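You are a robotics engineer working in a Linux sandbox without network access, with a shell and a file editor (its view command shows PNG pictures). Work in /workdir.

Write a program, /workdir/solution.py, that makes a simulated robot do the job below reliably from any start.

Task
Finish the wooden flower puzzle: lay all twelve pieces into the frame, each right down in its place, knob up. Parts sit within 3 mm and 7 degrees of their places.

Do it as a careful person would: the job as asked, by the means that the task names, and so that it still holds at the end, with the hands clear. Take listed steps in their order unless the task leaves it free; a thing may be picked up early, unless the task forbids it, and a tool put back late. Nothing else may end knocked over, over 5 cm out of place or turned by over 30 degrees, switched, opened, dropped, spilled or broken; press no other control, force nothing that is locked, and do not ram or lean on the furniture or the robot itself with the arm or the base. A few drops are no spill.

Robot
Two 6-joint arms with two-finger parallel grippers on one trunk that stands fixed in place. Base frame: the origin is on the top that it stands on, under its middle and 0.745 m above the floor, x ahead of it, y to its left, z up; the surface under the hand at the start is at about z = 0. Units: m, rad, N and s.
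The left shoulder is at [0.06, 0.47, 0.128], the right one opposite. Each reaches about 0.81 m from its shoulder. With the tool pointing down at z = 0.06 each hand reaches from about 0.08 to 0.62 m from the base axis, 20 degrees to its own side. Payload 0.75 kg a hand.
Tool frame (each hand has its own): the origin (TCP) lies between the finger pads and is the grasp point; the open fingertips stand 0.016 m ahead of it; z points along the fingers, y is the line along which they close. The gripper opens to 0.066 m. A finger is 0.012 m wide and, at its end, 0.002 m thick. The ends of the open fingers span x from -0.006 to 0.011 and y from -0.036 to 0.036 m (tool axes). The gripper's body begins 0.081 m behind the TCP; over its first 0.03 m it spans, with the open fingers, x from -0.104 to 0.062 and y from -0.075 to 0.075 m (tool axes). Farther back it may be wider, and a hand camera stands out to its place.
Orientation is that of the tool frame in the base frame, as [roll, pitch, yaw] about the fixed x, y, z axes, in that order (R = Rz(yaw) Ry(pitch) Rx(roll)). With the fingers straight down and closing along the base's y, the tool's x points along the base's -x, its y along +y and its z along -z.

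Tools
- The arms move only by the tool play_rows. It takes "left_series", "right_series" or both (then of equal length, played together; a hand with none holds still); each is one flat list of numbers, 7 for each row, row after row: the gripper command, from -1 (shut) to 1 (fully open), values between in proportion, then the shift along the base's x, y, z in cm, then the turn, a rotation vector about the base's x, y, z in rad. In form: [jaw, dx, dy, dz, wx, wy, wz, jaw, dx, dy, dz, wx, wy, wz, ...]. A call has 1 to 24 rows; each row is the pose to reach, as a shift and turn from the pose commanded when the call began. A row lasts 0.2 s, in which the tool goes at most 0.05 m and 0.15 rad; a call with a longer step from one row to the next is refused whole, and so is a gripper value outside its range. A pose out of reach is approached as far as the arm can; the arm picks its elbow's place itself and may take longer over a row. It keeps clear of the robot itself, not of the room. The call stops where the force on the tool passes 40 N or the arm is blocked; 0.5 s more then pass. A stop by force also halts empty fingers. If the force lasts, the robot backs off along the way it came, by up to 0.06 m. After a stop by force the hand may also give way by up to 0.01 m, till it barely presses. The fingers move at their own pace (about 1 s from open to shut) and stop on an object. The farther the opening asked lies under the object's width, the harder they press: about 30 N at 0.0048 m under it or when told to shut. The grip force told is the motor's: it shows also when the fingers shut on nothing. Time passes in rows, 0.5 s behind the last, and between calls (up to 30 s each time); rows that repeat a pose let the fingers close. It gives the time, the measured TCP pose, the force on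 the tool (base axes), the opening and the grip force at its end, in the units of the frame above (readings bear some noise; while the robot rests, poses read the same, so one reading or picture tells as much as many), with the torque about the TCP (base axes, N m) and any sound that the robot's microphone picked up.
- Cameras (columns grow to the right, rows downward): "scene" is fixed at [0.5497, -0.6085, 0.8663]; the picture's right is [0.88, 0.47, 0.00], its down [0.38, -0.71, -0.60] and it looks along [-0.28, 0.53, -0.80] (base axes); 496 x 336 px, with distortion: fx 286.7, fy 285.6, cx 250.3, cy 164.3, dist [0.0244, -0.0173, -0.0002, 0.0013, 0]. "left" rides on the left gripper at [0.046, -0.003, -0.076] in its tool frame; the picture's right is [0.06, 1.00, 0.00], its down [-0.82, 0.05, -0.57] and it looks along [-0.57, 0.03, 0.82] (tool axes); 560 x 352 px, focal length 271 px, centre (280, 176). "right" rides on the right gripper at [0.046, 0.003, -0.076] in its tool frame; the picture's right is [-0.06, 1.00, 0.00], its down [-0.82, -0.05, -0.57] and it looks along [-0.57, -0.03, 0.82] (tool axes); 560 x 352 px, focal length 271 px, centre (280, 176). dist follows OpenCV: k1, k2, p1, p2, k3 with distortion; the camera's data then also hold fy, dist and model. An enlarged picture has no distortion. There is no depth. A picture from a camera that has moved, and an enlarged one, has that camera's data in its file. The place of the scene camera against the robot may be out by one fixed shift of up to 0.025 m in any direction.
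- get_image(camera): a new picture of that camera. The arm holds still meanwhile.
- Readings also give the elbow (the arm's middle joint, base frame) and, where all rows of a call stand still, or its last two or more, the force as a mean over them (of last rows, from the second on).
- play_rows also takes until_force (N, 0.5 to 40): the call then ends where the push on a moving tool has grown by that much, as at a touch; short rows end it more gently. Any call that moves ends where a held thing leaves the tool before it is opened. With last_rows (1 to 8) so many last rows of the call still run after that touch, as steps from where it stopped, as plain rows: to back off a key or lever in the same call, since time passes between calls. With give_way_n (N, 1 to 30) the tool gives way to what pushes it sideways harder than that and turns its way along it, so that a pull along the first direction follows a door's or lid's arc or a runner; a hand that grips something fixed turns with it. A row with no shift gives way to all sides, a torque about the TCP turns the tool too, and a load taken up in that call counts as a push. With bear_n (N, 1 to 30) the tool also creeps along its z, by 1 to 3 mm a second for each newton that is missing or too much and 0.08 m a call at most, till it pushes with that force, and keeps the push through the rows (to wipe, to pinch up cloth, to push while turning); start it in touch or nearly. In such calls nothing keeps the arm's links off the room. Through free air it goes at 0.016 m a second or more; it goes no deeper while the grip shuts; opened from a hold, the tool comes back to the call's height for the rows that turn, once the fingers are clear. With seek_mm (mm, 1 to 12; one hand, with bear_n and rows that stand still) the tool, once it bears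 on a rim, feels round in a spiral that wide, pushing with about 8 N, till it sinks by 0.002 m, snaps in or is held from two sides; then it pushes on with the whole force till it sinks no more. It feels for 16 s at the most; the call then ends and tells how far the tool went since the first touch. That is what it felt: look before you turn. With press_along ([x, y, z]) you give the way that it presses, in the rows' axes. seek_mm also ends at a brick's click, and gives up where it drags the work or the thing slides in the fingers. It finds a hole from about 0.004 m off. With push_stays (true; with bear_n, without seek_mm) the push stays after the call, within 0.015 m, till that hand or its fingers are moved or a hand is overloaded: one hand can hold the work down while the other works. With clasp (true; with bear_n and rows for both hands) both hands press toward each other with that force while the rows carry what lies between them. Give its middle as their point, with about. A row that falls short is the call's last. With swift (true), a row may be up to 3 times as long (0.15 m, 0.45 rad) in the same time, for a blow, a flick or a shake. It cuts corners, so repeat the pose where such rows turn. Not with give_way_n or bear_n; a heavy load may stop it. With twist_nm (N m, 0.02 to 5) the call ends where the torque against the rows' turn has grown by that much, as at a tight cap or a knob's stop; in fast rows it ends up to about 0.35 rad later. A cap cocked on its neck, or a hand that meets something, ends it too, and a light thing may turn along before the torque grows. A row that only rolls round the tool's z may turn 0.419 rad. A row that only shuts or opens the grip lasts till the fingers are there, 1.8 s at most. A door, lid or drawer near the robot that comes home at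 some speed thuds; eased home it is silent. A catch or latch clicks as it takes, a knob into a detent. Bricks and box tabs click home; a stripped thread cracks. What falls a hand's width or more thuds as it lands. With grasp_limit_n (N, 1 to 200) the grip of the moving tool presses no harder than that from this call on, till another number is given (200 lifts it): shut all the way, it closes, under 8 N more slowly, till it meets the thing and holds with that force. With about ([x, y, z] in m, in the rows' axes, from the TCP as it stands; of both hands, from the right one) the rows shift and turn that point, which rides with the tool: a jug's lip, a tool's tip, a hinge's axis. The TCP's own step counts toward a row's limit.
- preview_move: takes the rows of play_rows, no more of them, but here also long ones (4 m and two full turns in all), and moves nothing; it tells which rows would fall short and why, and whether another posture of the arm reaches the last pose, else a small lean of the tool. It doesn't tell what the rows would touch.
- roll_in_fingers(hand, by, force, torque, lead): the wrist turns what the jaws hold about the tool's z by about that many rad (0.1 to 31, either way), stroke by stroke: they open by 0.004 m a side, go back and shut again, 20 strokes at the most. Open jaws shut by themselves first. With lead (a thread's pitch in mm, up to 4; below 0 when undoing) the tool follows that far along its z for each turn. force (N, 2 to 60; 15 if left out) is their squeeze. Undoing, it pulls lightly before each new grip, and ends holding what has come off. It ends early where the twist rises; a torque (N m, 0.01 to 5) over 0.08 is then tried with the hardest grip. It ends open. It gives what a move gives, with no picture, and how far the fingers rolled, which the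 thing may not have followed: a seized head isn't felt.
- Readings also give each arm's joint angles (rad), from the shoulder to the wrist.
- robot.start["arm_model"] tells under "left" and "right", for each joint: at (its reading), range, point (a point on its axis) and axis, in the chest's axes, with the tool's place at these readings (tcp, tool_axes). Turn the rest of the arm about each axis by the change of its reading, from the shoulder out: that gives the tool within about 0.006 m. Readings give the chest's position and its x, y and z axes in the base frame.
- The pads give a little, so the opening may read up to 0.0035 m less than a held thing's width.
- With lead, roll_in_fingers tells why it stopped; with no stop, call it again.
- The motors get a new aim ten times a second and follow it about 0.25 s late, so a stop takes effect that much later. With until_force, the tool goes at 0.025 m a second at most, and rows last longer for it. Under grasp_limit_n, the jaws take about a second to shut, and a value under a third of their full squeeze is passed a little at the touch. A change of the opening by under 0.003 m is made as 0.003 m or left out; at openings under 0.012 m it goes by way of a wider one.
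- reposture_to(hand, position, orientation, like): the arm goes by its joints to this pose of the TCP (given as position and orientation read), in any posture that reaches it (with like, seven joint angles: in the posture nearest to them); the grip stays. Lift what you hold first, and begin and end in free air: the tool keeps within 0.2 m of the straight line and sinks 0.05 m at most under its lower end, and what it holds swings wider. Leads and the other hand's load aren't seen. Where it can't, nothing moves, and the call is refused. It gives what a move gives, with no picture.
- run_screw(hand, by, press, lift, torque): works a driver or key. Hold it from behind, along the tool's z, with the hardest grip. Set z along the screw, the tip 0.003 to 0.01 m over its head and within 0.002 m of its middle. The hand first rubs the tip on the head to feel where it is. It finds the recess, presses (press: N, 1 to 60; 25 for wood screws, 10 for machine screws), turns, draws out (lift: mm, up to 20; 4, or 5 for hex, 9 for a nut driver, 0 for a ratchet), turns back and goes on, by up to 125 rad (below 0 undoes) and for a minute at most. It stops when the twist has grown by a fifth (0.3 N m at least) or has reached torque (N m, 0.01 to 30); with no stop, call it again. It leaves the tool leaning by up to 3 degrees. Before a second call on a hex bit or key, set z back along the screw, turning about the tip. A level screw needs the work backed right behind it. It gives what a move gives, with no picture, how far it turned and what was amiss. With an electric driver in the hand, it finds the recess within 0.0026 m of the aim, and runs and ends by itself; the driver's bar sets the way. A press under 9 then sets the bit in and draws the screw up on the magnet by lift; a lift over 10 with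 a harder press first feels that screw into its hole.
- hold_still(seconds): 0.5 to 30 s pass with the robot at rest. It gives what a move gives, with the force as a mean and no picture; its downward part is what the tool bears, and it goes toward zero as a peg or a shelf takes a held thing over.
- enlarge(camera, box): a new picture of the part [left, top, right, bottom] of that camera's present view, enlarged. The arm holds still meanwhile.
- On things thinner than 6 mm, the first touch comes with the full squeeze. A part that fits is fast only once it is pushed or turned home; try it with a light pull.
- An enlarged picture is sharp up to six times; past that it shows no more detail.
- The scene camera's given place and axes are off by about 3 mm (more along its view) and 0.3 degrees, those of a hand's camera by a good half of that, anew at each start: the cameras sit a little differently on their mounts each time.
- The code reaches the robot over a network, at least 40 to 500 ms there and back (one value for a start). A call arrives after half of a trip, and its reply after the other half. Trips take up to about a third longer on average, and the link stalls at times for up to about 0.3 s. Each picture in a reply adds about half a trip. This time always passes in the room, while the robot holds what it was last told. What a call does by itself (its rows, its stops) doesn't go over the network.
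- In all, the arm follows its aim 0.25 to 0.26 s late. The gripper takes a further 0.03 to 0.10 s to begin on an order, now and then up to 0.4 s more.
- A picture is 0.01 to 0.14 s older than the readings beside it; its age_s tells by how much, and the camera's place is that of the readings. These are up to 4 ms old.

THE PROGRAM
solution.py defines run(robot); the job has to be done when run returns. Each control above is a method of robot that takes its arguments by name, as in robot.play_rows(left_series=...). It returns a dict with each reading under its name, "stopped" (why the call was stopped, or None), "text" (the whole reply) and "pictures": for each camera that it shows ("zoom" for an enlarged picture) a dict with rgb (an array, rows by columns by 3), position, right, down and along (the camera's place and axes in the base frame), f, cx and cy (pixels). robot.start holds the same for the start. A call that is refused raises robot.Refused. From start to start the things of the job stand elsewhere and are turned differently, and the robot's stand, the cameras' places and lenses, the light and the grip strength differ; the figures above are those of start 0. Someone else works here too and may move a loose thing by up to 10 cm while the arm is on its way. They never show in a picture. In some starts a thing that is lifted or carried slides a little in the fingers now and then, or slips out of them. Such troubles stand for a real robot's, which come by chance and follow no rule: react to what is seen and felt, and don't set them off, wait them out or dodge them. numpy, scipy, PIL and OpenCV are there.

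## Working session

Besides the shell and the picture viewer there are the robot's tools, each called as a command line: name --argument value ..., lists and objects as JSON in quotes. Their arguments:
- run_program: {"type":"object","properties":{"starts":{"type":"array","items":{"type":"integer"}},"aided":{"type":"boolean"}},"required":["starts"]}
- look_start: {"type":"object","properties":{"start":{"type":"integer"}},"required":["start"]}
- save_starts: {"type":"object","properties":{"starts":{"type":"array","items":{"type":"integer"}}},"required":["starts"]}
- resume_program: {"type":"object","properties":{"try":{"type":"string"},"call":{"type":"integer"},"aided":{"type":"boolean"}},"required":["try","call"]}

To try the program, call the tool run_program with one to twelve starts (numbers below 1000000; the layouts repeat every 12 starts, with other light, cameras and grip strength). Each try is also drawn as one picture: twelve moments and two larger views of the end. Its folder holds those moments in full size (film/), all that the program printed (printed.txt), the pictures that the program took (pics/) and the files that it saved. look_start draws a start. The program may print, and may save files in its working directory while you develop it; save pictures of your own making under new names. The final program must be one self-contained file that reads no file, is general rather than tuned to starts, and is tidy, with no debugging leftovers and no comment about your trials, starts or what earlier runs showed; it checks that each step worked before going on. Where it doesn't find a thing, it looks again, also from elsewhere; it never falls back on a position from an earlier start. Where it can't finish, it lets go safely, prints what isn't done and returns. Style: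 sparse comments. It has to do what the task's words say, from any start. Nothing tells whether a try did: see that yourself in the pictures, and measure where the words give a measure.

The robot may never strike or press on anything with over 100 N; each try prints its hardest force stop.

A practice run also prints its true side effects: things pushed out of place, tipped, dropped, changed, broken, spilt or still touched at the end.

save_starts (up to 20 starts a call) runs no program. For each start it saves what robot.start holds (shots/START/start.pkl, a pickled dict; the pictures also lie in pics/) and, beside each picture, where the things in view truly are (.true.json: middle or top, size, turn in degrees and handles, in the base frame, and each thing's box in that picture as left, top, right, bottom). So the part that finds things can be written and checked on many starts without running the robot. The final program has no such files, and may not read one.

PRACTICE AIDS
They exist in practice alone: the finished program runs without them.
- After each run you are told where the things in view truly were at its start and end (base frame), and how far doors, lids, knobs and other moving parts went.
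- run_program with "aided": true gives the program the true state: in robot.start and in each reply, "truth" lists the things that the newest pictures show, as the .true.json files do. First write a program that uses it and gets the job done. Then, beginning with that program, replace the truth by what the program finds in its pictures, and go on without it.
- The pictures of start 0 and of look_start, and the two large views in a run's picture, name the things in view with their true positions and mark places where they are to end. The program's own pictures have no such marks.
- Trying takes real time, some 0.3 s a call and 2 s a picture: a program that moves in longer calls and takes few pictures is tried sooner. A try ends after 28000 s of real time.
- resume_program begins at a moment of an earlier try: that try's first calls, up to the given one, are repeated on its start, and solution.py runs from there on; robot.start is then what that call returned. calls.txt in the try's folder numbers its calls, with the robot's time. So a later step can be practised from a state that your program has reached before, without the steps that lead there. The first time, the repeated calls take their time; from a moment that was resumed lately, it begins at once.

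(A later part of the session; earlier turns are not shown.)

```bash
cd /workdir && cat src/g_plan.py dev/hooks.py
```

```text
# ---------------------------------------------------------------- choosing arms and grasps

PAD = np.array([2.5, 0, 8.0])
GRIP_HEIGHT, PICK_OPENING, RELEASE_OPENING, TRAVEL_HEIGHT = 13.0, 36.0, 24.0, 95.0
TURNS, LEANS = np.array([(turn, lean) for turn in np.radians(np.arange(0, 360, 15))
                         for lean in (0, 0.12, -0.12, 0.24, -0.24, 0.36, -0.36)]).T
GRASPS = [hand_pose((0, 0, GRIP_HEIGHT), turn, lean) @ pose(-PAD) for turn, lean in zip(TURNS, LEANS)]
HAND_BODY = np.array([(x, y, -95) for x in (-104, -20, 80) for y in (-75, 0, 75)], float)
HANDOVER, FORBIDDEN = 1.2, 50.0


def aloft(T):
    return raised(T, TRAVEL_HEIGHT - T[2, 3])


def strain(arm, T):
    """A cost for working at a tool pose that grows toward the arm's limits and the post at the origin."""
    cost = 2 * tilt_of(T @ DOWN) ** 2 + 0.03 * max(0, 70 - np.linalg.norm(apply(T, HAND_BODY)[:, :2], axis=1).min())
    for S in (aloft(T), T):
        q = arm.joints_for(S, 0.05)
        if q is None:
            return FORBIDDEN
        room = np.minimum(q - arm.limits[:, 0], arm.limits[:, 1] - q)
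        cost += 4 * max(0, 0.9 - q[2]) ** 2 + 20 * (np.maximum(0.2 - room, 0) ** 2).sum()
    return cost


def crowding(T, opening, obstacles):
    """How deep obstacles come into the room that the fingers need."""
    x, y, z = apply(inv(T), obstacles[:, :3]).T
    up, radius = 18.5 - z, obstacles[:, 3]
    depth = np.minimum(9 + 0.2 * up + radius - np.abs(x - PAD[0]), opening / 2 + 5 + 0.55 * up + radius - np.abs(y))
    return np.minimum(depth, up).max(initial=0)


def grasp_costs(arm, T, opening, obstacles, grasps=GRASPS):
    """The cost of each grasp of a piece that lies at T."""
    if np.linalg.norm(T[:2, 3] - arm.points[1, :2]) > 720:
        return np.full(len(grasps), FORBIDDEN)
    return np.array([strain(arm, T @ G) + 0.3 * crowding(T @ G, opening, obstacles) for G in grasps])


class Planner:
    """Weighs the ways of getting pieces into slots, as things lie now."""

    def __init__(self, arms, scene):
        self.arms, self.scene, self.known = arms, scene, {}

    def picking(self, arm, piece):
        if (arm, piece) not in self.known:
            self.known[arm, piece] = grasp_costs(arm, piece.T, PICK_OPENING, self.scene.obstacles(piece))
        return self.known[arm, piece]

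    def placing(self, arm, slot):
        if (arm, slot) not in self.known:
            T, obstacles = self.scene.frame @ slot.place, self.scene.obstacles()
            costs = grasp_costs(arm, T, RELEASE_OPENING, obstacles[np.hypot(*(obstacles[:, :2] - T[:2, 3]).T) > 18])
            in_sight = np.array([apply(slot.place @ G, (35, 0, 0)) for G in GRASPS])
            costs += 0.006 * np.maximum(0, 45 - depth_in(FRAME_OUTLINE, in_sight))
            costs += 0.4 * np.cos(TURNS) ** 2 * (slot.kind is STALK)
            for failed_arm, turn in slot.tried:
                costs += (failed_arm is arm) * (0.1 + 0.4 * np.exp(-(wrap(TURNS - turn) / 0.4) ** 2))
            self.known[arm, slot] = costs
        return self.known[arm, slot]

    def direct(self, arm, piece, slot):
        """The cost of each grasp with which one arm does it all, and the turn in the slot that goes with it."""
        step = len(GRASPS) // slot.kind.symmetry
        placing = np.array([np.roll(self.placing(arm, slot), -k * step) for k in range(slot.kind.symmetry)])
        return self.picking(arm, piece) + placing.min(0), placing.argmin(0) * 2 * np.pi / slot.kind.symmetry

    def route(self, piece, slot):
        """The cost, the arm that picks, and the arm that goes on after a stop on the way, if there is one."""
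        routes = [(self.direct(arm, piece, slot)[0].min(), arm, None) for arm in self.arms]
        routes += [(self.picking(first, piece).min() + self.placing(second, slot).min() + HANDOVER, first, second)
                   for first in self.arms for second in self.arms]
        return min(routes, key=lambda route: route[0])

    def pairs(self, kind):
        """Pairs the sighted pieces of a kind with its empty slots, most pressing first."""
        scene = self.scene
        pieces, slots = scene.leads(kind), scene.empty(kind)
        costs = np.array([[self.route(p, s)[0] - (distance(p.T, scene.frame @ s.place) < 15) for s in slots] for p in pieces])
        rows, columns = linear_sum_assignment(costs.reshape(len(pieces), len(slots)))

        def order(pair):
            piece, slot = pair
            return not scene.over_frame(piece.T[:3, 3]), len(scene.neighbours(slot)) != 1, -min(self.placing(a, slot).min() for a in self.arms)
        return sorted(((pieces[r], slots[c]) for r, c in zip(rows, columns) if costs[r, c] < FORBIDDEN - 2), key=order)

    def covering(self, piece, slot):
        """Another loose piece that lies over a slot."""
        outline = put(self.scene.frame @ slot.place, slot.kind.outline)
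        return next((p for p in self.scene.on_frame()
                     if p is not piece and p.trust > 0.45 and depth_in(outline, border(p.kind, p.T)).max() > 3), None)

    def rest_spots(self, piece):
        """Level poses for a piece on free, solid parts of the frame's face, or else on the table beside it."""
        scene, kind = self.scene, piece.kind
        taken = [put(scene.frame @ s.place, s.kind.outline) for s in scene.slots if s.filled is not None or s.kind is not kind]
        taken += [put(p.T, p.kind.outline) for p in scene.loose if p is not piece]
        world = np.stack(np.meshgrid(np.arange(110, 520, 12.0), np.arange(-156, 157, 12.0)), -1).reshape(-1, 2)
        local = put(inv(scene.frame), world)
        inside = depth_in(FRAME_OUTLINE, local)
        solid = (inside > 16) & np.all([depth_in(recess, local) < -16 for recess in RECESSES], 0)
        beside = (inside < -kind.radius - 8) & (np.abs(world[:, 1]) < 100)
        far = np.max([np.linalg.norm(world - arm.points[1, :2], axis=1) for arm in self.arms], 0) + 30 * beside
        for k in [k for k in np.argsort(far) if solid[k] or beside[k]][:40]:
            poses = [flat(*world[k], yaw, THICKNESS + FRAME_HEIGHT * solid[k]) for yaw in np.radians(np.arange(0, 360, 30))]
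            yield [T for T in poses if all(depth_in(outline, border(kind, T, 8)).max() < -4 for outline in taken)]

    def stopover(self, piece, slot, first, second):
        """The cost, the first arm's grasp and the pose of the best rest on the way."""
        picking, placing = self.picking(first, piece), self.placing(second, slot)
        ins, outs = np.argsort(picking)[:24], np.argsort(placing)[:12]
        obstacles, best, count = self.scene.obstacles(piece), (FORBIDDEN, None, None), 0
        for poses in self.rest_spots(piece):
            for T in poses:
                down = picking[ins] + grasp_costs(first, T, RELEASE_OPENING, obstacles, [GRASPS[k] for k in ins])
                on = placing[outs] + grasp_costs(second, T, PICK_OPENING, obstacles, [GRASPS[k] for k in outs])
                best = min(best, (down.min() + on.min(), ins[down.argmin()], T), key=lambda option: option[0])
                count += 1
            if count > 40 and best[1] is not None:
                break
        return best





import pickle, traceback, sys
np.set_printoptions(precision=1,suppress=True,linewidth=220)
K=np.array([1,1,1,1e3,1e3,1e3])
LOG=[];NOTES=open('notes.txt','w');JOB=[];CLOCK=[0]
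def note(*a): print(f'[{len(LOG)} {CLOCK[0]:.0f}s]',*a,file=NOTES,flush=True)
TR=[]
def trace(d,tag):
    if tag is None:
        note('descent',' '.join(TR),'| tilt',d.error[3:5]*1e3);TR.clear();return
    e=d.error;TR.append(f'{tag}({e[:2]@d.out:.1f} {e[:2]@d.aside:.1f} z{e[2]:.1f} y{e[5]*1e3:.0f} F{d.arm.upward_force:.0f})')
_look=Arm.look
def look(self,box=None):
    v=_look(self,box);j=JOB[0]
    LOG.append(dict(tag=sys._getframe(1).f_code.co_name,side=self.side,rgb=v.rgb,f=v.f,cx=v.centre[0]+.5,cy=v.centre[1]+.5,camera=v.camera,mount=self.mount,opening=self.opening,q=self.q.copy(),tool=self.tool,
      frame=j.scene.frame,filled=[s.filled for s in j.scene.slots],held=j.held,load=j.load and j.load.kind.name,loose=[(p.kind.name,p.T,p.trust) for p in j.scene.loose]))
    return v
Arm.look=look
_read=Arm.read
def read(self,reply):
    CLOCK[0]=reply['time'];_read(self,reply)
    if reply.get('stopped') or 'out of reach' in reply.get('text',''): note('STOP',reply['text'][:400].replace('\n',' '))
Arm.read=read
def run(robot):
    JOB.append(Job(robot))
    try: JOB[0].run()
    finally: pickle.dump((None,JOB[0].scene.frame,LOG),open('log.pkl','wb'))
```

```bash
cd /workdir && cat src/h_job.py
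```

```text
# ---------------------------------------------------------------- lowering a piece


class Descent:
    """Lowers a held piece onto a goal in small steps, steering by the readings. The joints keep their line only
    while they move, so it doesn't stop on the way, and the fine steering is left to the wrist."""

    def __init__(self, arm, kind, held, goal):
        self.arm, self.kind, self.held, self.goal = arm, kind, held, goal
        self.out = unit(goal[:2, 3] - arm.points[1, :2])
        self.aside = outward(self.out)
        self.free_forces = []

    @property
    def error(self):
        return difference(self.arm.tool @ self.held, self.goal)

    @property
    def height(self):
        return self.error[2]

    @property
    def load(self):
        return self.arm.upward_force - np.median(self.free_forces[-5:])

    def correction(self):
        def past_friction(error, dead, least):
            return -np.sign(error) * max(0.9 * abs(error), least) * (abs(error) > dead)
        error = self.error
        shift = -0.5 * (error[:2] @ self.out) * self.out + past_friction(error[:2] @ self.aside, 0.18, 0.35) * self.aside
        return np.r_[shift, past_friction(error[5], 0.15 / self.kind.radius, 0.002)]

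    def approach(self, height):
        """Through free air, with the whole arm."""
        for _ in range(30):
            x, y, yaw = self.correction()
            tilt = self.error[3:5]
            self.arm.nudge(np.r_[x, y, -2.5, -0.7 * tilt * (np.hypot(*tilt) > 0.008), yaw])
            trace(self, 'a')
            if self.free_forces and self.load > 9:
                raise Setback('the piece met something on its way down')
            self.free_forces.append(self.arm.upward_force)
            if self.height < height and len(self.free_forces) > 3:
                return

    def press(self, clear):
        """Goes on down till the piece bears on something. Above the height `clear` it can't."""
        for _ in range(30):
            if self.load > (3.0 if self.height < clear else 8.0):
                return
            before = self.height
            self.arm.nudge([0, 0, -1.3, 0, 0, 0], self.correction() * (self.load < 1.5))
            trace(self, 'p')
            if self.height > clear and self.height < before - 0.5:
                self.free_forces.append(self.arm.upward_force)

    def sweep(self):
        """Slides the piece to and fro across its goal till it sinks."""
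        start, way = self.height, -np.sign(self.error[:2] @ self.out) or 1
        for way in (way, -way):
            for _ in range(7):
                if way * self.error[:2] @ self.out > 1.2:
                    break
                self.arm.nudge(np.r_[way * self.out, -0.8 * (self.load < 2.5), 0, 0, 0])
                trace(self, 's')
                if self.height < start - 1.2:
                    return True
        return False

    def ease(self):
        """Takes the load off."""
        for _ in range(4):
            if self.load > 0:
                self.arm.nudge([0, 0, 1.2, 0, 0, 0])
                trace(self, 'e')

    def push(self, goal):
        """Slides the piece along the floor of its recess, as far toward another goal as it goes."""
        self.goal, way = goal, goal[:2, 0]
        for _ in range(7):
            if self.error[:2] @ way < -0.4:
                self.arm.nudge(np.zeros(6), self.correction())
                trace(self, 'h')


# ---------------------------------------------------------------- the job


class Job:
    def __init__(self, robot):
        self.arms = [Arm(robot, 'right'), Arm(robot, 'left')]
        self.scene, self.active = Scene(), None
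        self.load, self.held = None, None

    # ------------------------------------------------------------ getting about

    def park(self, arm):
        self.go(arm, hand_pose((280, arm.sign * 400, 220), 0))

    def use(self, arm):
        if self.active not in (None, arm):
            self.park(self.active)
        self.active = arm

    def go(self, arm, T):
        """Goes to a tool pose by way of the travelling height."""
        here = arm.tool
        near = distance(here, T) < 12 and np.linalg.norm(rotvec(T @ inv(here))) < 0.2
        way = [] if near else [aloft(S) for S in (here, T) if S[2, 3] < TRAVEL_HEIGHT - 10]
        arm.move(*[S for S in way if arm.joints_for(S, 0.0) is not None], T)

    def view_pose(self, arm, point, height, turn=0.0, aside=0.0):
        """A pose in reach from which the camera sees a point beside the fingers."""
        radial = np.arctan2(*(point[:2] - arm.points[1, :2])[::-1])
        for back in (0, 30, 60, 100, 150):
            for yaw, lean in ((radial + turn, 0), (radial, 0), (radial, 0.2), (radial, -0.2), (radial, 0.35)):
                along = np.array([np.cos(yaw), np.sin(yaw)])
                spot = point[:2] + along * (10 - back - lean * (height - point[2])) + aside * outward(along)
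                T = hand_pose((*spot, height), yaw, lean)
                if arm.joints_for(T, 0.08) is not None:
                    return T
        raise Setback('that spot is out of reach')

    def nearest_arm(self, T):
        return min(self.arms, key=lambda arm: np.linalg.norm(T[:2, 3] - arm.points[1, :2]) - 50 * (arm is self.active))

    # ------------------------------------------------------------ looking round

    def search_frame(self, arm):
        """Returns a view that shows the frame, and its fit."""
        for x, y, yaw in ((350, 90, -1.57), (300, 60, -0.6), (380, 170, -1.2), (250, 80, -1.0), (330, 30, -2.0), (300, 200, -1.3),
                          (240, 120, -2.2), (450, 180, -1.6)):
            T = hand_pose((x, arm.sign * y, 240), arm.sign * yaw, 0.1)
            if arm.joints_for(T) is None:
                continue
            self.go(arm, T)
            for box in (None, [130, 0, 430, 189]):
                view, edges = arm.look(box), self.scene.edges()
                found = find_frame(view, edges)
                if found.score < 0.45 and self.scene.frame is not None:
                    found = refit_frame(view, edges, self.scene.frame, 40 * view.zoom)
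                note('search', round(found.score, 2), found.count)
                if found.score > 0.42 and found.count > 200:
                    return view, found
        raise Setback('the frame was not found')

    def sight_frame(self, arm, count):
        """Adds sightings of the frame from several poses to the calibration; returns its largest misfit."""
        scene, wanted = self.scene, len(arm.sightings) + count
        self.use(arm)
        view, found = self.search_frame(arm)
        arm.sightings.append((arm.q, inv(found.T) @ view.camera))
        scene.frame, misfit = calibrate(self.arms, found.T)
        way = scene.frame[:2, 3] - arm.points[1, :2]
        spot = scene.frame[:2, 3] - unit(way) * max(20, np.linalg.norm(way) - 490)
        for turn, height, aside in ((1.3, 130, 0), (2.5, 100, 30), (0, 90, -30), (-1.3, 150, -20), (-2.5, 110, 20),
                                    (0.7, 170, 10), (-0.7, 100, 0), (-1.9, 160, 0), (1.9, 160, 0)):
            T = hand_pose((*(spot + aside * outward(unit(way))), height), np.arctan2(way[1], way[0]) - arm.sign * turn)
            if len(arm.sightings) < wanted and arm.joints_for(T) is not None:
                self.go(arm, T)
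                view = arm.look()
                found = refit_frame(view, scene.edges(), scene.frame)
                if found.score > 0.45 and found.count > 120:
                    arm.sightings.append((arm.q, inv(found.T) @ view.camera))
                    scene.frame, misfit = calibrate(self.arms, scene.frame)
        note('sighted', arm.side, len(arm.sightings), round(misfit, 2), scene.frame[:3, 3], arm.offset * 1e3)
        return misfit if len(arm.sightings) >= wanted - count // 3 else np.inf

    def calibrate(self):
        """The first arm looks again at the end, which tells whether the frame lay still all the while."""
        for arm in self.arms:
            arm.sightings, arm.offset, arm.mount = [], np.zeros(6), arm.read_mount
            self.park(arm)
        if any(self.sight_frame(arm, count) > 3.0 for arm, count in zip(self.arms * 2, (6, 6, 1))):
            raise Setback('the views of the frame do not agree')

    def locate_frame(self, arm, view):
        """Updates the frame's pose from a view, or else by a search from above. True if the view sufficed."""
        held = self.load and Piece(self.load.kind, arm.tool @ self.held, 1.0)
        if self.scene.track(view, held):
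            return True
        before, riders = self.scene.frame, self.scene.on_frame()
        self.scene.frame = levelled(self.search_frame(arm)[1].T, FRAME_HEIGHT)
        for piece in riders:
            piece.T = self.scene.frame @ inv(before) @ piece.T
        return False

    def survey(self, arm, turn=0.0):
        self.use(arm)
        for x, y in ((220, 170), (380, 170), (460, 300), (370, 330), (330, 480), (200, 300)) + ((300, 40), (400, 70)) * (turn != 0):
            T = hand_pose((x, arm.sign * y, 240), arm.sign * turn, -0.1)
            if arm.joints_for(T) is not None:
                self.go(arm, T)
                self.scene.spot_pieces(arm.look())
        note('survey', [(p.kind.name, float(round(p.trust, 2)), p.T[:2, 3].round().tolist()) for p in self.scene.loose])

    def inspect(self, arm, piece):
        """Measures a piece from close by."""
        scene = self.scene
        for turn in (0.0, 1.0, -1.0):
            self.go(arm, self.view_pose(arm, piece.T[:3, 3], TRAVEL_HEIGHT, turn))
            view = arm.look()
            kind, found = identify(view, piece.kind.paint, piece.T[:3, 3], 25)
            found = best_of([found, fit_piece(view, kind, piece.T)])
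            if found.score > 0.3:
                view = arm.look(box_round(view, apply(found.T, np.r_[body_points(kind, 5), knob_points()])))
                found = best_of([fit_piece(view, kind, found.T), search_piece(view, kind, found.T[:3, 3], 8)])
            note('inspect', kind.name, round(found.score, 2), found.count, difference(found.T, piece.T) * K)
            if found.score > 0.42 and all(distance(scene.frame @ slot.filled, found.T) > 15 for slot in scene.filled()):
                piece.kind, piece.T, piece.trust = kind, found.T, 1.0
                scene.loose = [p for p in scene.loose if p is piece or distance(p.T, piece.T) > 22]
                return
        scene.loose.remove(piece)
        scene.dismissed.append(piece.T)
        self.go(arm, self.view_pose(arm, piece.T[:3, 3], 220))
        scene.spot_pieces(arm.look())
        raise Setback(f'the {piece.kind.name} is not where it was')

    def check(self, arm, slot):
        """Looks at a filled slot from two sides. A piece that isn't right down in it counts as loose again."""
        scene, views, tries = self.scene, [], 0
        while len(views) < 2:
            self.go(arm, self.view_pose(arm, (scene.frame @ slot.place)[:3, 3], 105, 0.4 * tries, (-50, 50)[len(views)]))
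            view = arm.look()
            if self.locate_frame(arm, view):
                views.append((view, scene.frame))
            elif (tries := tries + 1) > 2:
                raise Setback('the frame does not show from close by')
        for other in scene.filled():
            masked = [scene.masked(view, frame, but=other).but(camera=inv(frame) @ view.camera) for view, frame in views]
            share = min(view.sees(apply(other.filled, lift(border(other.kind, np.eye(4))))).mean() for view in masked)
            if other is slot or share > 0.6:
                found = fit(masked, SUNK[other.kind], other.filled, narrowing(5), (3, 3, 3, 0.05, 0.05, 0.1))
                other.checked = found.score > 0.42 and other.seats(found.T)
                note('check' + '!' * (other is slot), other.kind.name, other.checked, round(share, 2), round(found.score, 2), found.count, twist(inv(other.place) @ found.T) * K)
                if other.checked:
                    other.filled = levelled(found.T, other.place[2, 3])
        if not slot.checked:
            scene.unseat(slot)

    # ------------------------------------------------------------ handling

    def pick(self, arm, piece, grasp):
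        """Takes a piece by its knob."""
        kind, arm.jaw = piece.kind, PICK_OPENING
        self.go(arm, piece.T @ pose((0, 0, 32)) @ grasp)
        for height in (32, 0):
            target = piece.T @ pose((0, 0, height)) @ grasp
            arm.move(raised(target, 3), pace=10)
            arm.settle(target, 3 if height else 1.5)
            view = arm.look(box_round(arm.sight(), apply(piece.T, np.r_[body_points(kind, 5), knob_points()])))
            found = fit_piece(view, kind, piece.T, 4.0 if height else 2.0, (3, 3, 2, 0.05, 0.05, 0.05))
            note('pick', height, round(found.score, 2), found.count, twist(inv(piece.T) @ found.T) * K, twist(inv(arm.tool) @ target) * K)
            if found.score < 0.33:
                raise Setback(f'the {kind.name} is not under the hand')
            piece.T = found.T
        arm.settle(piece.T @ grasp, 2.0)
        self.held = inv(arm.tool) @ piece.T
        self.held[1, 3] = -self.held[1, 2] * GRIP_HEIGHT
        arm.grip(0)
        if not arm.holds_knob:
            raise Setback('the fingers missed the knob')
        self.load = piece
        self.scene.loose.remove(piece)
        arm.move(piece.T @ pose((0, 0, 15)) @ grasp, aloft(piece.T @ grasp), pace=15)

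    def measure_held(self, arm):
        """Measures how the piece sits in the fingers."""
        kind, T, sight = self.load.kind, arm.tool @ self.held, arm.sight()
        if not arm.holds_knob:
            raise Setback(f'the {kind.name} slipped out')
        points = apply(T, lift(walk(shrunk(kind.outline, -5), 3)[0]))
        view = arm.look(box_round(sight, points[sight.sees(points)] if sight.sees(points).any() else points))
        stages, spread = narrowing(3 * view.f / 105), (3, 3, 3, 0.06, 0.06, 0.1)
        found = fit([view], FACES[kind], T, stages, spread)
        if found.score < 0.5:
            slipped = [T @ pose((0, 0, z), (0, 0, yaw)) for z in (-7, -3, 0, 4) for yaw in np.linspace(-0.4, 0.4, 9)]
            found = best_of([found] + [fit([view], FACES[kind], S, stages, spread)
                                       for S in slide(view, FACES[kind], slipped, view.f / 13, round(view.f / 250, 1))[:5]])
        new = inv(arm.tool) @ found.T
        note('held', round(found.score, 2), found.count, 'change', twist(inv(self.held) @ new) * K, 'knob', apply(new, (0, 0, GRIP_HEIGHT)), 'axis', new[:2, 2] * 1e3)
        if found.score < 0.33:
            raise Setback(f'the {kind.name} does not show in the fingers')
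        self.held = new

    def hover(self, arm, place):
        """Brings the held piece over a place in the frame, and measures both."""
        for _ in range(3):
            before = self.scene.frame @ place
            self.go(arm, raised(before, 45) @ inv(self.held))
            self.measure_held(arm)
            if self.locate_frame(arm, arm.look()) and distance(before, self.scene.frame @ place) < 12:
                return
        raise Setback('the frame does not show under the piece')

    def insert(self, arm, slot, aim, home):
        """Lowers the held piece into its slot at `aim`, slides it to `home` and lets go."""
        scene, kind = self.scene, slot.kind
        for aside in (0.0, 0.5, -0.5):
            self.hover(arm, aim)
            for height in (45, 28):
                arm.move(raised(scene.frame @ aim, height) @ inv(self.held), pace=10)
            descent = Descent(arm, kind, self.held, scene.frame @ aim)
            descent.approach(15)
            scene.track(arm.look(), Piece(kind, arm.tool @ self.held, 1.0), wide=False)
            descent.goal = pose((*(aside * descent.aside), 0)) @ scene.frame @ aim
            descent.press(9)
            for _ in range(2):
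                if descent.height > 1.6 and descent.sweep():
                    descent.press(9)
            trace(descent, None)
            if descent.height < 3.8:
                break
        descent.ease()
        if home is not None and descent.height < 3.8:
            descent.push(scene.frame @ home)
        trace(descent, None)
        slot.filled = levelled(inv(scene.frame) @ arm.tool @ self.held, slot.place[2, 3])
        self.release(arm)

    def set_down(self, arm, T):
        """Stands the held piece on whatever is under T."""
        self.go(arm, raised(T, 45) @ inv(self.held))
        arm.move(raised(T, 30) @ inv(self.held), pace=10)
        descent = Descent(arm, self.load.kind, self.held, T)
        descent.approach(18)
        descent.press(12)
        descent.ease()
        trace(descent, None)
        self.scene.loose.append(Piece(self.load.kind, arm.tool @ self.held, 1.0))
        self.release(arm)

    def release(self, arm):
        self.load = None
        arm.grip(RELEASE_OPENING)
        arm.rise(35)
        arm.jaw = OPEN

    def recover(self):
        """Empties the hand and takes it up. A piece that it has lost is looked for."""
        arm, piece = self.active, self.load
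        if piece and arm.holds_knob:
            try:
                return self.set_down(arm, piece.T)
            except Setback as setback:
                print(f'Setback: {setback}')
        if arm.jaw == 0:
            self.release(arm)
        self.load = None
        if arm.tool[2, 3] < TRAVEL_HEIGHT - 10:
            arm.rise(TRAVEL_HEIGHT - arm.tool[2, 3])
        if piece:
            arm.jaw = OPEN
            self.go(arm, self.view_pose(arm, arm.tool[:3, 3] * (1, 1, 0), 200))
            self.scene.spot_pieces(arm.look())

    # ------------------------------------------------------------ the course of the job

    def transfer(self, piece, slot):
        """Takes a piece to its slot, or a stage of the way there."""
        scene, kind = self.scene, slot.kind
        _, arm, second = Planner(self.arms, scene).route(piece, slot)
        self.use(arm)
        self.inspect(arm, piece)
        if piece.kind is not kind:
            return
        planner = Planner(self.arms, scene)
        costs, turns = planner.direct(arm, piece, slot)
        cost, grasp, rest = planner.stopover(piece, slot, arm, second) if second or costs.min() >= FORBIDDEN else (FORBIDDEN, None, None)
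        note('=====', kind.name, scene.slots.index(slot), arm.side, round(costs.min(), 2), round(cost, 2), np.degrees([TURNS[costs.argmin()], LEANS[costs.argmin()]]))
        if cost + 0.5 * HANDOVER < min(costs.min(), FORBIDDEN):
            self.pick(arm, piece, GRASPS[grasp])
            self.hover(arm, inv(scene.frame) @ rest)
            return self.set_down(arm, rest)
        grasp = costs.argmin()
        slot.tried.append((arm, TURNS[grasp] + turns[grasp]))
        if costs[grasp] >= FORBIDDEN:
            raise Setback(f'no grasp takes the {kind.name} to its place')
        self.pick(arm, piece, GRASPS[grasp])
        aim, room = scene.aim(slot)
        note('aim', twist(inv(slot.place) @ aim) * K, round(room, 2))
        self.insert(arm, slot, aim @ flat(0, 0, turns[grasp]), slot.place @ pose((0.8, 0, 0)) if kind is PETAL else None)
        for other in scene.filled():
            other.checked = False
        self.check(arm, slot)

    def next_pair(self):
        """Pieces that lie on the frame come first, the flower's middle after its petals."""
        scene, planner = self.scene, Planner(self.arms, self.scene)
        lying = [piece.kind for piece in scene.on_frame()]
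        for kind in sorted(KINDS, key=lambda kind: kind not in lying):
            if kind is MIDDLE and scene.empty(PETAL):
                continue
            for piece, slot in planner.pairs(kind):
                if len(slot.tried) < 8:
                    return piece, slot

    def step(self):
        """Does the next thing that needs doing. False if there is none."""
        scene, pair = self.scene, self.next_pair()
        if pair:
            piece, slot = pair
            if scene.neighbours(slot) and len(slot.tried) % 2 == 0 and scene.aim(slot)[1] < (0.45 if slot.tried else 0.15):
                slot.tried.append((None, 0.0))
                scene.unseat(scene.intruder(slot))
            else:
                self.transfer(piece, slot)
        elif scene.empty():
            if not self.survey_turns:
                return False
            turn = self.survey_turns.pop(0)
            for arm in sorted(self.arms, key=lambda arm: arm is not self.active):
                self.survey(arm, turn)
        else:
            slot = next((slot for slot in scene.slots[::-1] if not slot.checked), None)
            if slot is None:
                return False
            self.use(self.nearest_arm(scene.frame @ slot.place))
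            self.check(self.active, slot)
        return True

    def run(self):
        calibrated, self.survey_turns = False, [0.0, -0.9, 0.9, -1.8, 0.0, 1.8, -0.4]
        for _ in range(90):
            try:
                if not calibrated:
                    self.calibrate()
                    calibrated = True
                if not self.step():
                    break
            except Setback as setback:
                print(f'Setback: {setback}')
                note('SETBACK', setback)
                try:
                    if self.active:
                        self.recover()
                except Setback as setback:
                    print(f'Setback: {setback}')
        try:
            self.use(None)
        except Setback as setback:
            print(f'Setback: {setback}')
        left = [slot.kind.name for slot in self.scene.slots if slot.filled is None or not slot.checked]
        print('Not done: ' + ', '.join(left) if left else 'All twelve pieces lie in their places.')


def run(robot):
    Job(robot).run()
```

```bash
cd /workdir && cp solution.py old/solution_exp.py 2>/dev/null; cat > dev/build.sh <<'E'
#!/bin/bash
cd /workdir && cat src/[a-h]_*.py dev/hooks.py > solution.py && python -m py_compile solution.py && echo built
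E
chmod +x dev/build.sh; dev/build.sh; cat dev/lib.py dev/t20.py
```

```text
built
import sys,glob,pickle,time,json
K=None
def note(*a): pass
def trace(*a): pass
exec(''.join(open(f).read() for f in sorted(glob.glob('/workdir/src/[a-h]_*.py'))))
K=np.array([1,1,1,1e3,1e3,1e3])
np.set_printoptions(precision=2,suppress=True,linewidth=170)
def view_of(l): return View(l,l['camera'],l['mount'],l['opening'])
def draw(view,edges,T,img=None,col=(255,0,0),k=1):
    img=cv2.resize(view.rgb,None,fx=k,fy=k,interpolation=cv2.INTER_CUBIC) if img is None else img
    C=inv(view.camera)@T
    e=edges(inv(C)[:3,3]) if callable(edges) else edges
    for p in view.pixels(apply(C,e.first)):
        if np.abs(p).max()<5000: cv2.circle(img,tuple((((p+.5)*k-.5)*16).round().astype(int)),12,col,-1,cv2.LINE_AA,4)
    return img
def kind_of(name): return next(k for k in KINDS if k.name in name)
def scene_of(l):
    s=Scene();s.frame=l['frame']
    for slot,f in zip(s.slots,l['filled']): slot.filled=f
    s.loose=[Piece(kind_of(n),T,t) for n,T,t in l['loose']]
    return s
def save(ims,cols=3):
    ims=list(ims)
    while len(ims)%cols: ims.append(ims[0]*0)
    cv2.imwrite('/workdir/pics/sheet.png',np.vstack([np.hstack(ims[k:k+cols]) for k in range(0,len(ims),cols)])[...,::-1])
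import sys;sys.path.insert(0,'dev')
from lib import *
_,frame,LOG=pickle.load(open(sys.argv[1],'rb'))
ims=[]
for i in map(int,sys.argv[2].split(',')):
    v=view_of(LOG[i]);im=draw(v,FRAME_EDGES,frame);cv2.putText(im,f"{i} {LOG[i]['tag']} {LOG[i]['side']}",(5,20),0,.6,(0,0,255),2);ims.append(im)
while len(ims)%3: ims.append(ims[0]*0)
cv2.imwrite('pics/sheet.png',np.vstack([np.hstack(ims[k:k+3]) for k in range(0,len(ims),3)])[...,::-1])
```

run_program --starts '[0,1]' --aided true

```text
start 0: the program ran to its end; ended at 1665 s after 1418 calls; force stops 0; side effects: none; picture: runs/017_start0/film.png
truly, at the start (base frame, m): puzzle frame middle [0.308, -0.021, 0.009], turned 162.0 degrees; yellow petal piece middle [0.463, 0.173, 0.022], turned 125.0 degrees; yellow petal piece middle [0.344, 0.272, 0.022], turned 84.0 degrees; yellow petal piece middle [0.192, 0.367, 0.019], turned -60.0 degrees; yellow petal piece middle [0.465, -0.424, 0.022], turned 158.0 degrees; yellow petal piece middle [0.354, -0.411, 0.022], turned 24.0 degrees; yellow petal piece middle [0.232, -0.272, 0.022], turned 174.0 degrees; orange middle piece middle [0.353, -0.3, 0.022], turned -80.0 degrees; large leaf piece middle [0.327, 0.386, 0.022], turned 124.0 degrees; long leaf piece middle [0.458, -0.295, 0.022], turned 151.0 degrees; broad leaf piece middle [0.202, -0.416, 0.018], turned -175.0 degrees; small leaf piece middle [0.253, 0.257, 0.022], turned -54.0 degrees; brown stalk piece middle [0.415, 0.319, 0.022], turned -80.0 degrees; puzzle pieces board middle [0.35, -0.333, 0.004], turned -92.0 degrees; puzzle parts board middle [0.333, 0.275, 0.004], turned -85.0 degrees
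truly, at the end (base frame, m): puzzle frame middle [0.306, -0.013, 0.009], turned 161.0 degrees; yellow petal piece middle [0.248, -0.057, 0.027], turned -57.0 degrees; yellow petal piece middle [0.209, -0.059, 0.027], turned -117.0 degrees; yellow petal piece middle [0.187, -0.026, 0.027], turned -178.0 degrees; yellow petal piece middle [0.205, 0.009, 0.027], turned 124.0 degrees; yellow petal piece middle [0.245, 0.011, 0.029], turned 63.0 degrees; yellow petal piece middle [0.266, -0.022, 0.027], turned 3.0 degrees; orange middle piece middle [0.227, -0.024, 0.027], turned 3.0 degrees; large leaf piece middle [0.351, 0.05, 0.027], turned 154.0 degrees; long leaf piece middle [0.401, -0.048, 0.027], turned -91.0 degrees; broad leaf piece middle [0.336, -0.055, 0.027], turned -118.0 degrees; small leaf piece middle [0.287, 0.038, 0.027], turned 142.0 degrees; brown stalk piece middle [0.374, 0.006, 0.027], turned -160.0 degrees; puzzle pieces board middle [0.35, -0.333, 0.004], turned -92.0 degrees; yellow t-shirt middle [0.305, -0.586, 0.028], its own corners (two of the hem, then the upper outer ends) [[0.242, -0.568, 0.002], [0.271, -0.655, 0.002], [0.301, -0.682, 0.001], [0.261, -0.504, 0.001]], the middle of its top edge [0.405, -0.607, 0.002], 20% lying open; puzzle parts board middle [0.333, 0.275, 0.004], turned -85.0 degrees
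Setback: a move was cut short: out of reach
Setback: a move was cut short: out of reach
Setback: a move was cut short: out of reach
Setback: the frame does not show under the piece
Setback: the frame does not show under the piece
Setback: the middle is not under the hand
Setback: the middle is not under the hand
Not done: large leaf, long leaf, broad leaf, small leaf, stalk, petal, petal, petal, petal, middle

start 1: the program ran to its end; ended at 1657 s after 1381 calls; force stops 0; side effects: none; picture: runs/017_start1/film.png
truly, at the start (base frame, m): puzzle frame middle [0.354, -0.009, 0.009], turned -89.0 degrees; yellow petal piece middle [0.46, 0.185, 0.022], turned -115.0 degrees; yellow petal piece middle [0.357, 0.24, 0.022], turned 1.0 degrees; yellow petal piece middle [0.112, 0.242, 0.014], turned 118.0 degrees; yellow petal piece middle [0.471, -0.391, 0.022], turned -8.0 degrees; yellow petal piece middle [0.34, -0.44, 0.022], turned 59.0 degrees; yellow petal piece middle [0.228, -0.279, 0.022], turned 52.0 degrees; orange middle piece middle [0.372, -0.33, 0.022], turned -144.0 degrees; large leaf piece middle [0.355, 0.353, 0.022], turned 130.0 degrees; long leaf piece middle [0.482, -0.271, 0.019], turned -120.0 degrees; broad leaf piece middle [0.249, -0.388, 0.022], turned -38.0 degrees; small leaf piece middle [0.281, 0.245, 0.022], turned 165.0 degrees; brown stalk piece middle [0.435, 0.312, 0.022], turned -85.0 degrees; puzzle parts board middle [0.35, 0.275, 0.004], turned -90.0 degrees; puzzle pieces board middle [0.347, -0.329, 0.004], turned -89.0 degrees
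truly, at the end (base frame, m): puzzle frame middle [0.349, -0.012, 0.009], turned -90.0 degrees; yellow petal piece middle [0.409, -0.052, 0.027], turned 52.0 degrees; yellow petal piece middle [0.37, -0.047, 0.027], turned 112.0 degrees; yellow petal piece middle [0.361, -0.115, 0.027], turned -128.0 degrees; yellow petal piece middle [0.424, -0.088, 0.027], turned -8.0 degrees; yellow petal piece middle [0.346, -0.078, 0.027], turned 172.0 degrees; yellow petal piece middle [0.4, -0.12, 0.027], turned -68.0 degrees; orange middle piece middle [0.385, -0.084, 0.027], turned -68.0 degrees; large leaf piece middle [0.275, 0.01, 0.027], turned -98.0 degrees; long leaf piece middle [0.35, 0.089, 0.027], turned 18.0 degrees; broad leaf piece middle [0.379, 0.029, 0.027], turned -10.0 degrees; small leaf piece middle [0.307, -0.046, 0.027], turned -110.0 degrees; brown stalk piece middle [0.309, 0.048, 0.027], turned -51.0 degrees; puzzle pieces board middle [0.347, -0.329, 0.004], turned -89.0 degrees; puzzle parts board middle [0.35, 0.275, 0.004], turned -90.0 degrees; yellow t-shirt middle [0.305, -0.586, 0.028], its own corners (two of the hem, then the upper outer ends) [[0.242, -0.568, 0.002], [0.271, -0.655, 0.002], [0.301, -0.682, 0.001], [0.261, -0.504, 0.001]], the middle of its top edge [0.405, -0.607, 0.002], 20% lying open
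Setback: the small leaf is not where it was
Setback: the small leaf is not where it was
Setback: the small leaf is not where it was
Setback: the petal is not where it was
Setback: the middle is not where it was
Setback: the middle is not where it was
Setback: the middle is not where it was
Not done: large leaf, long leaf, broad leaf, small leaf, stalk, petal, petal, petal, petal, petal, middle
```

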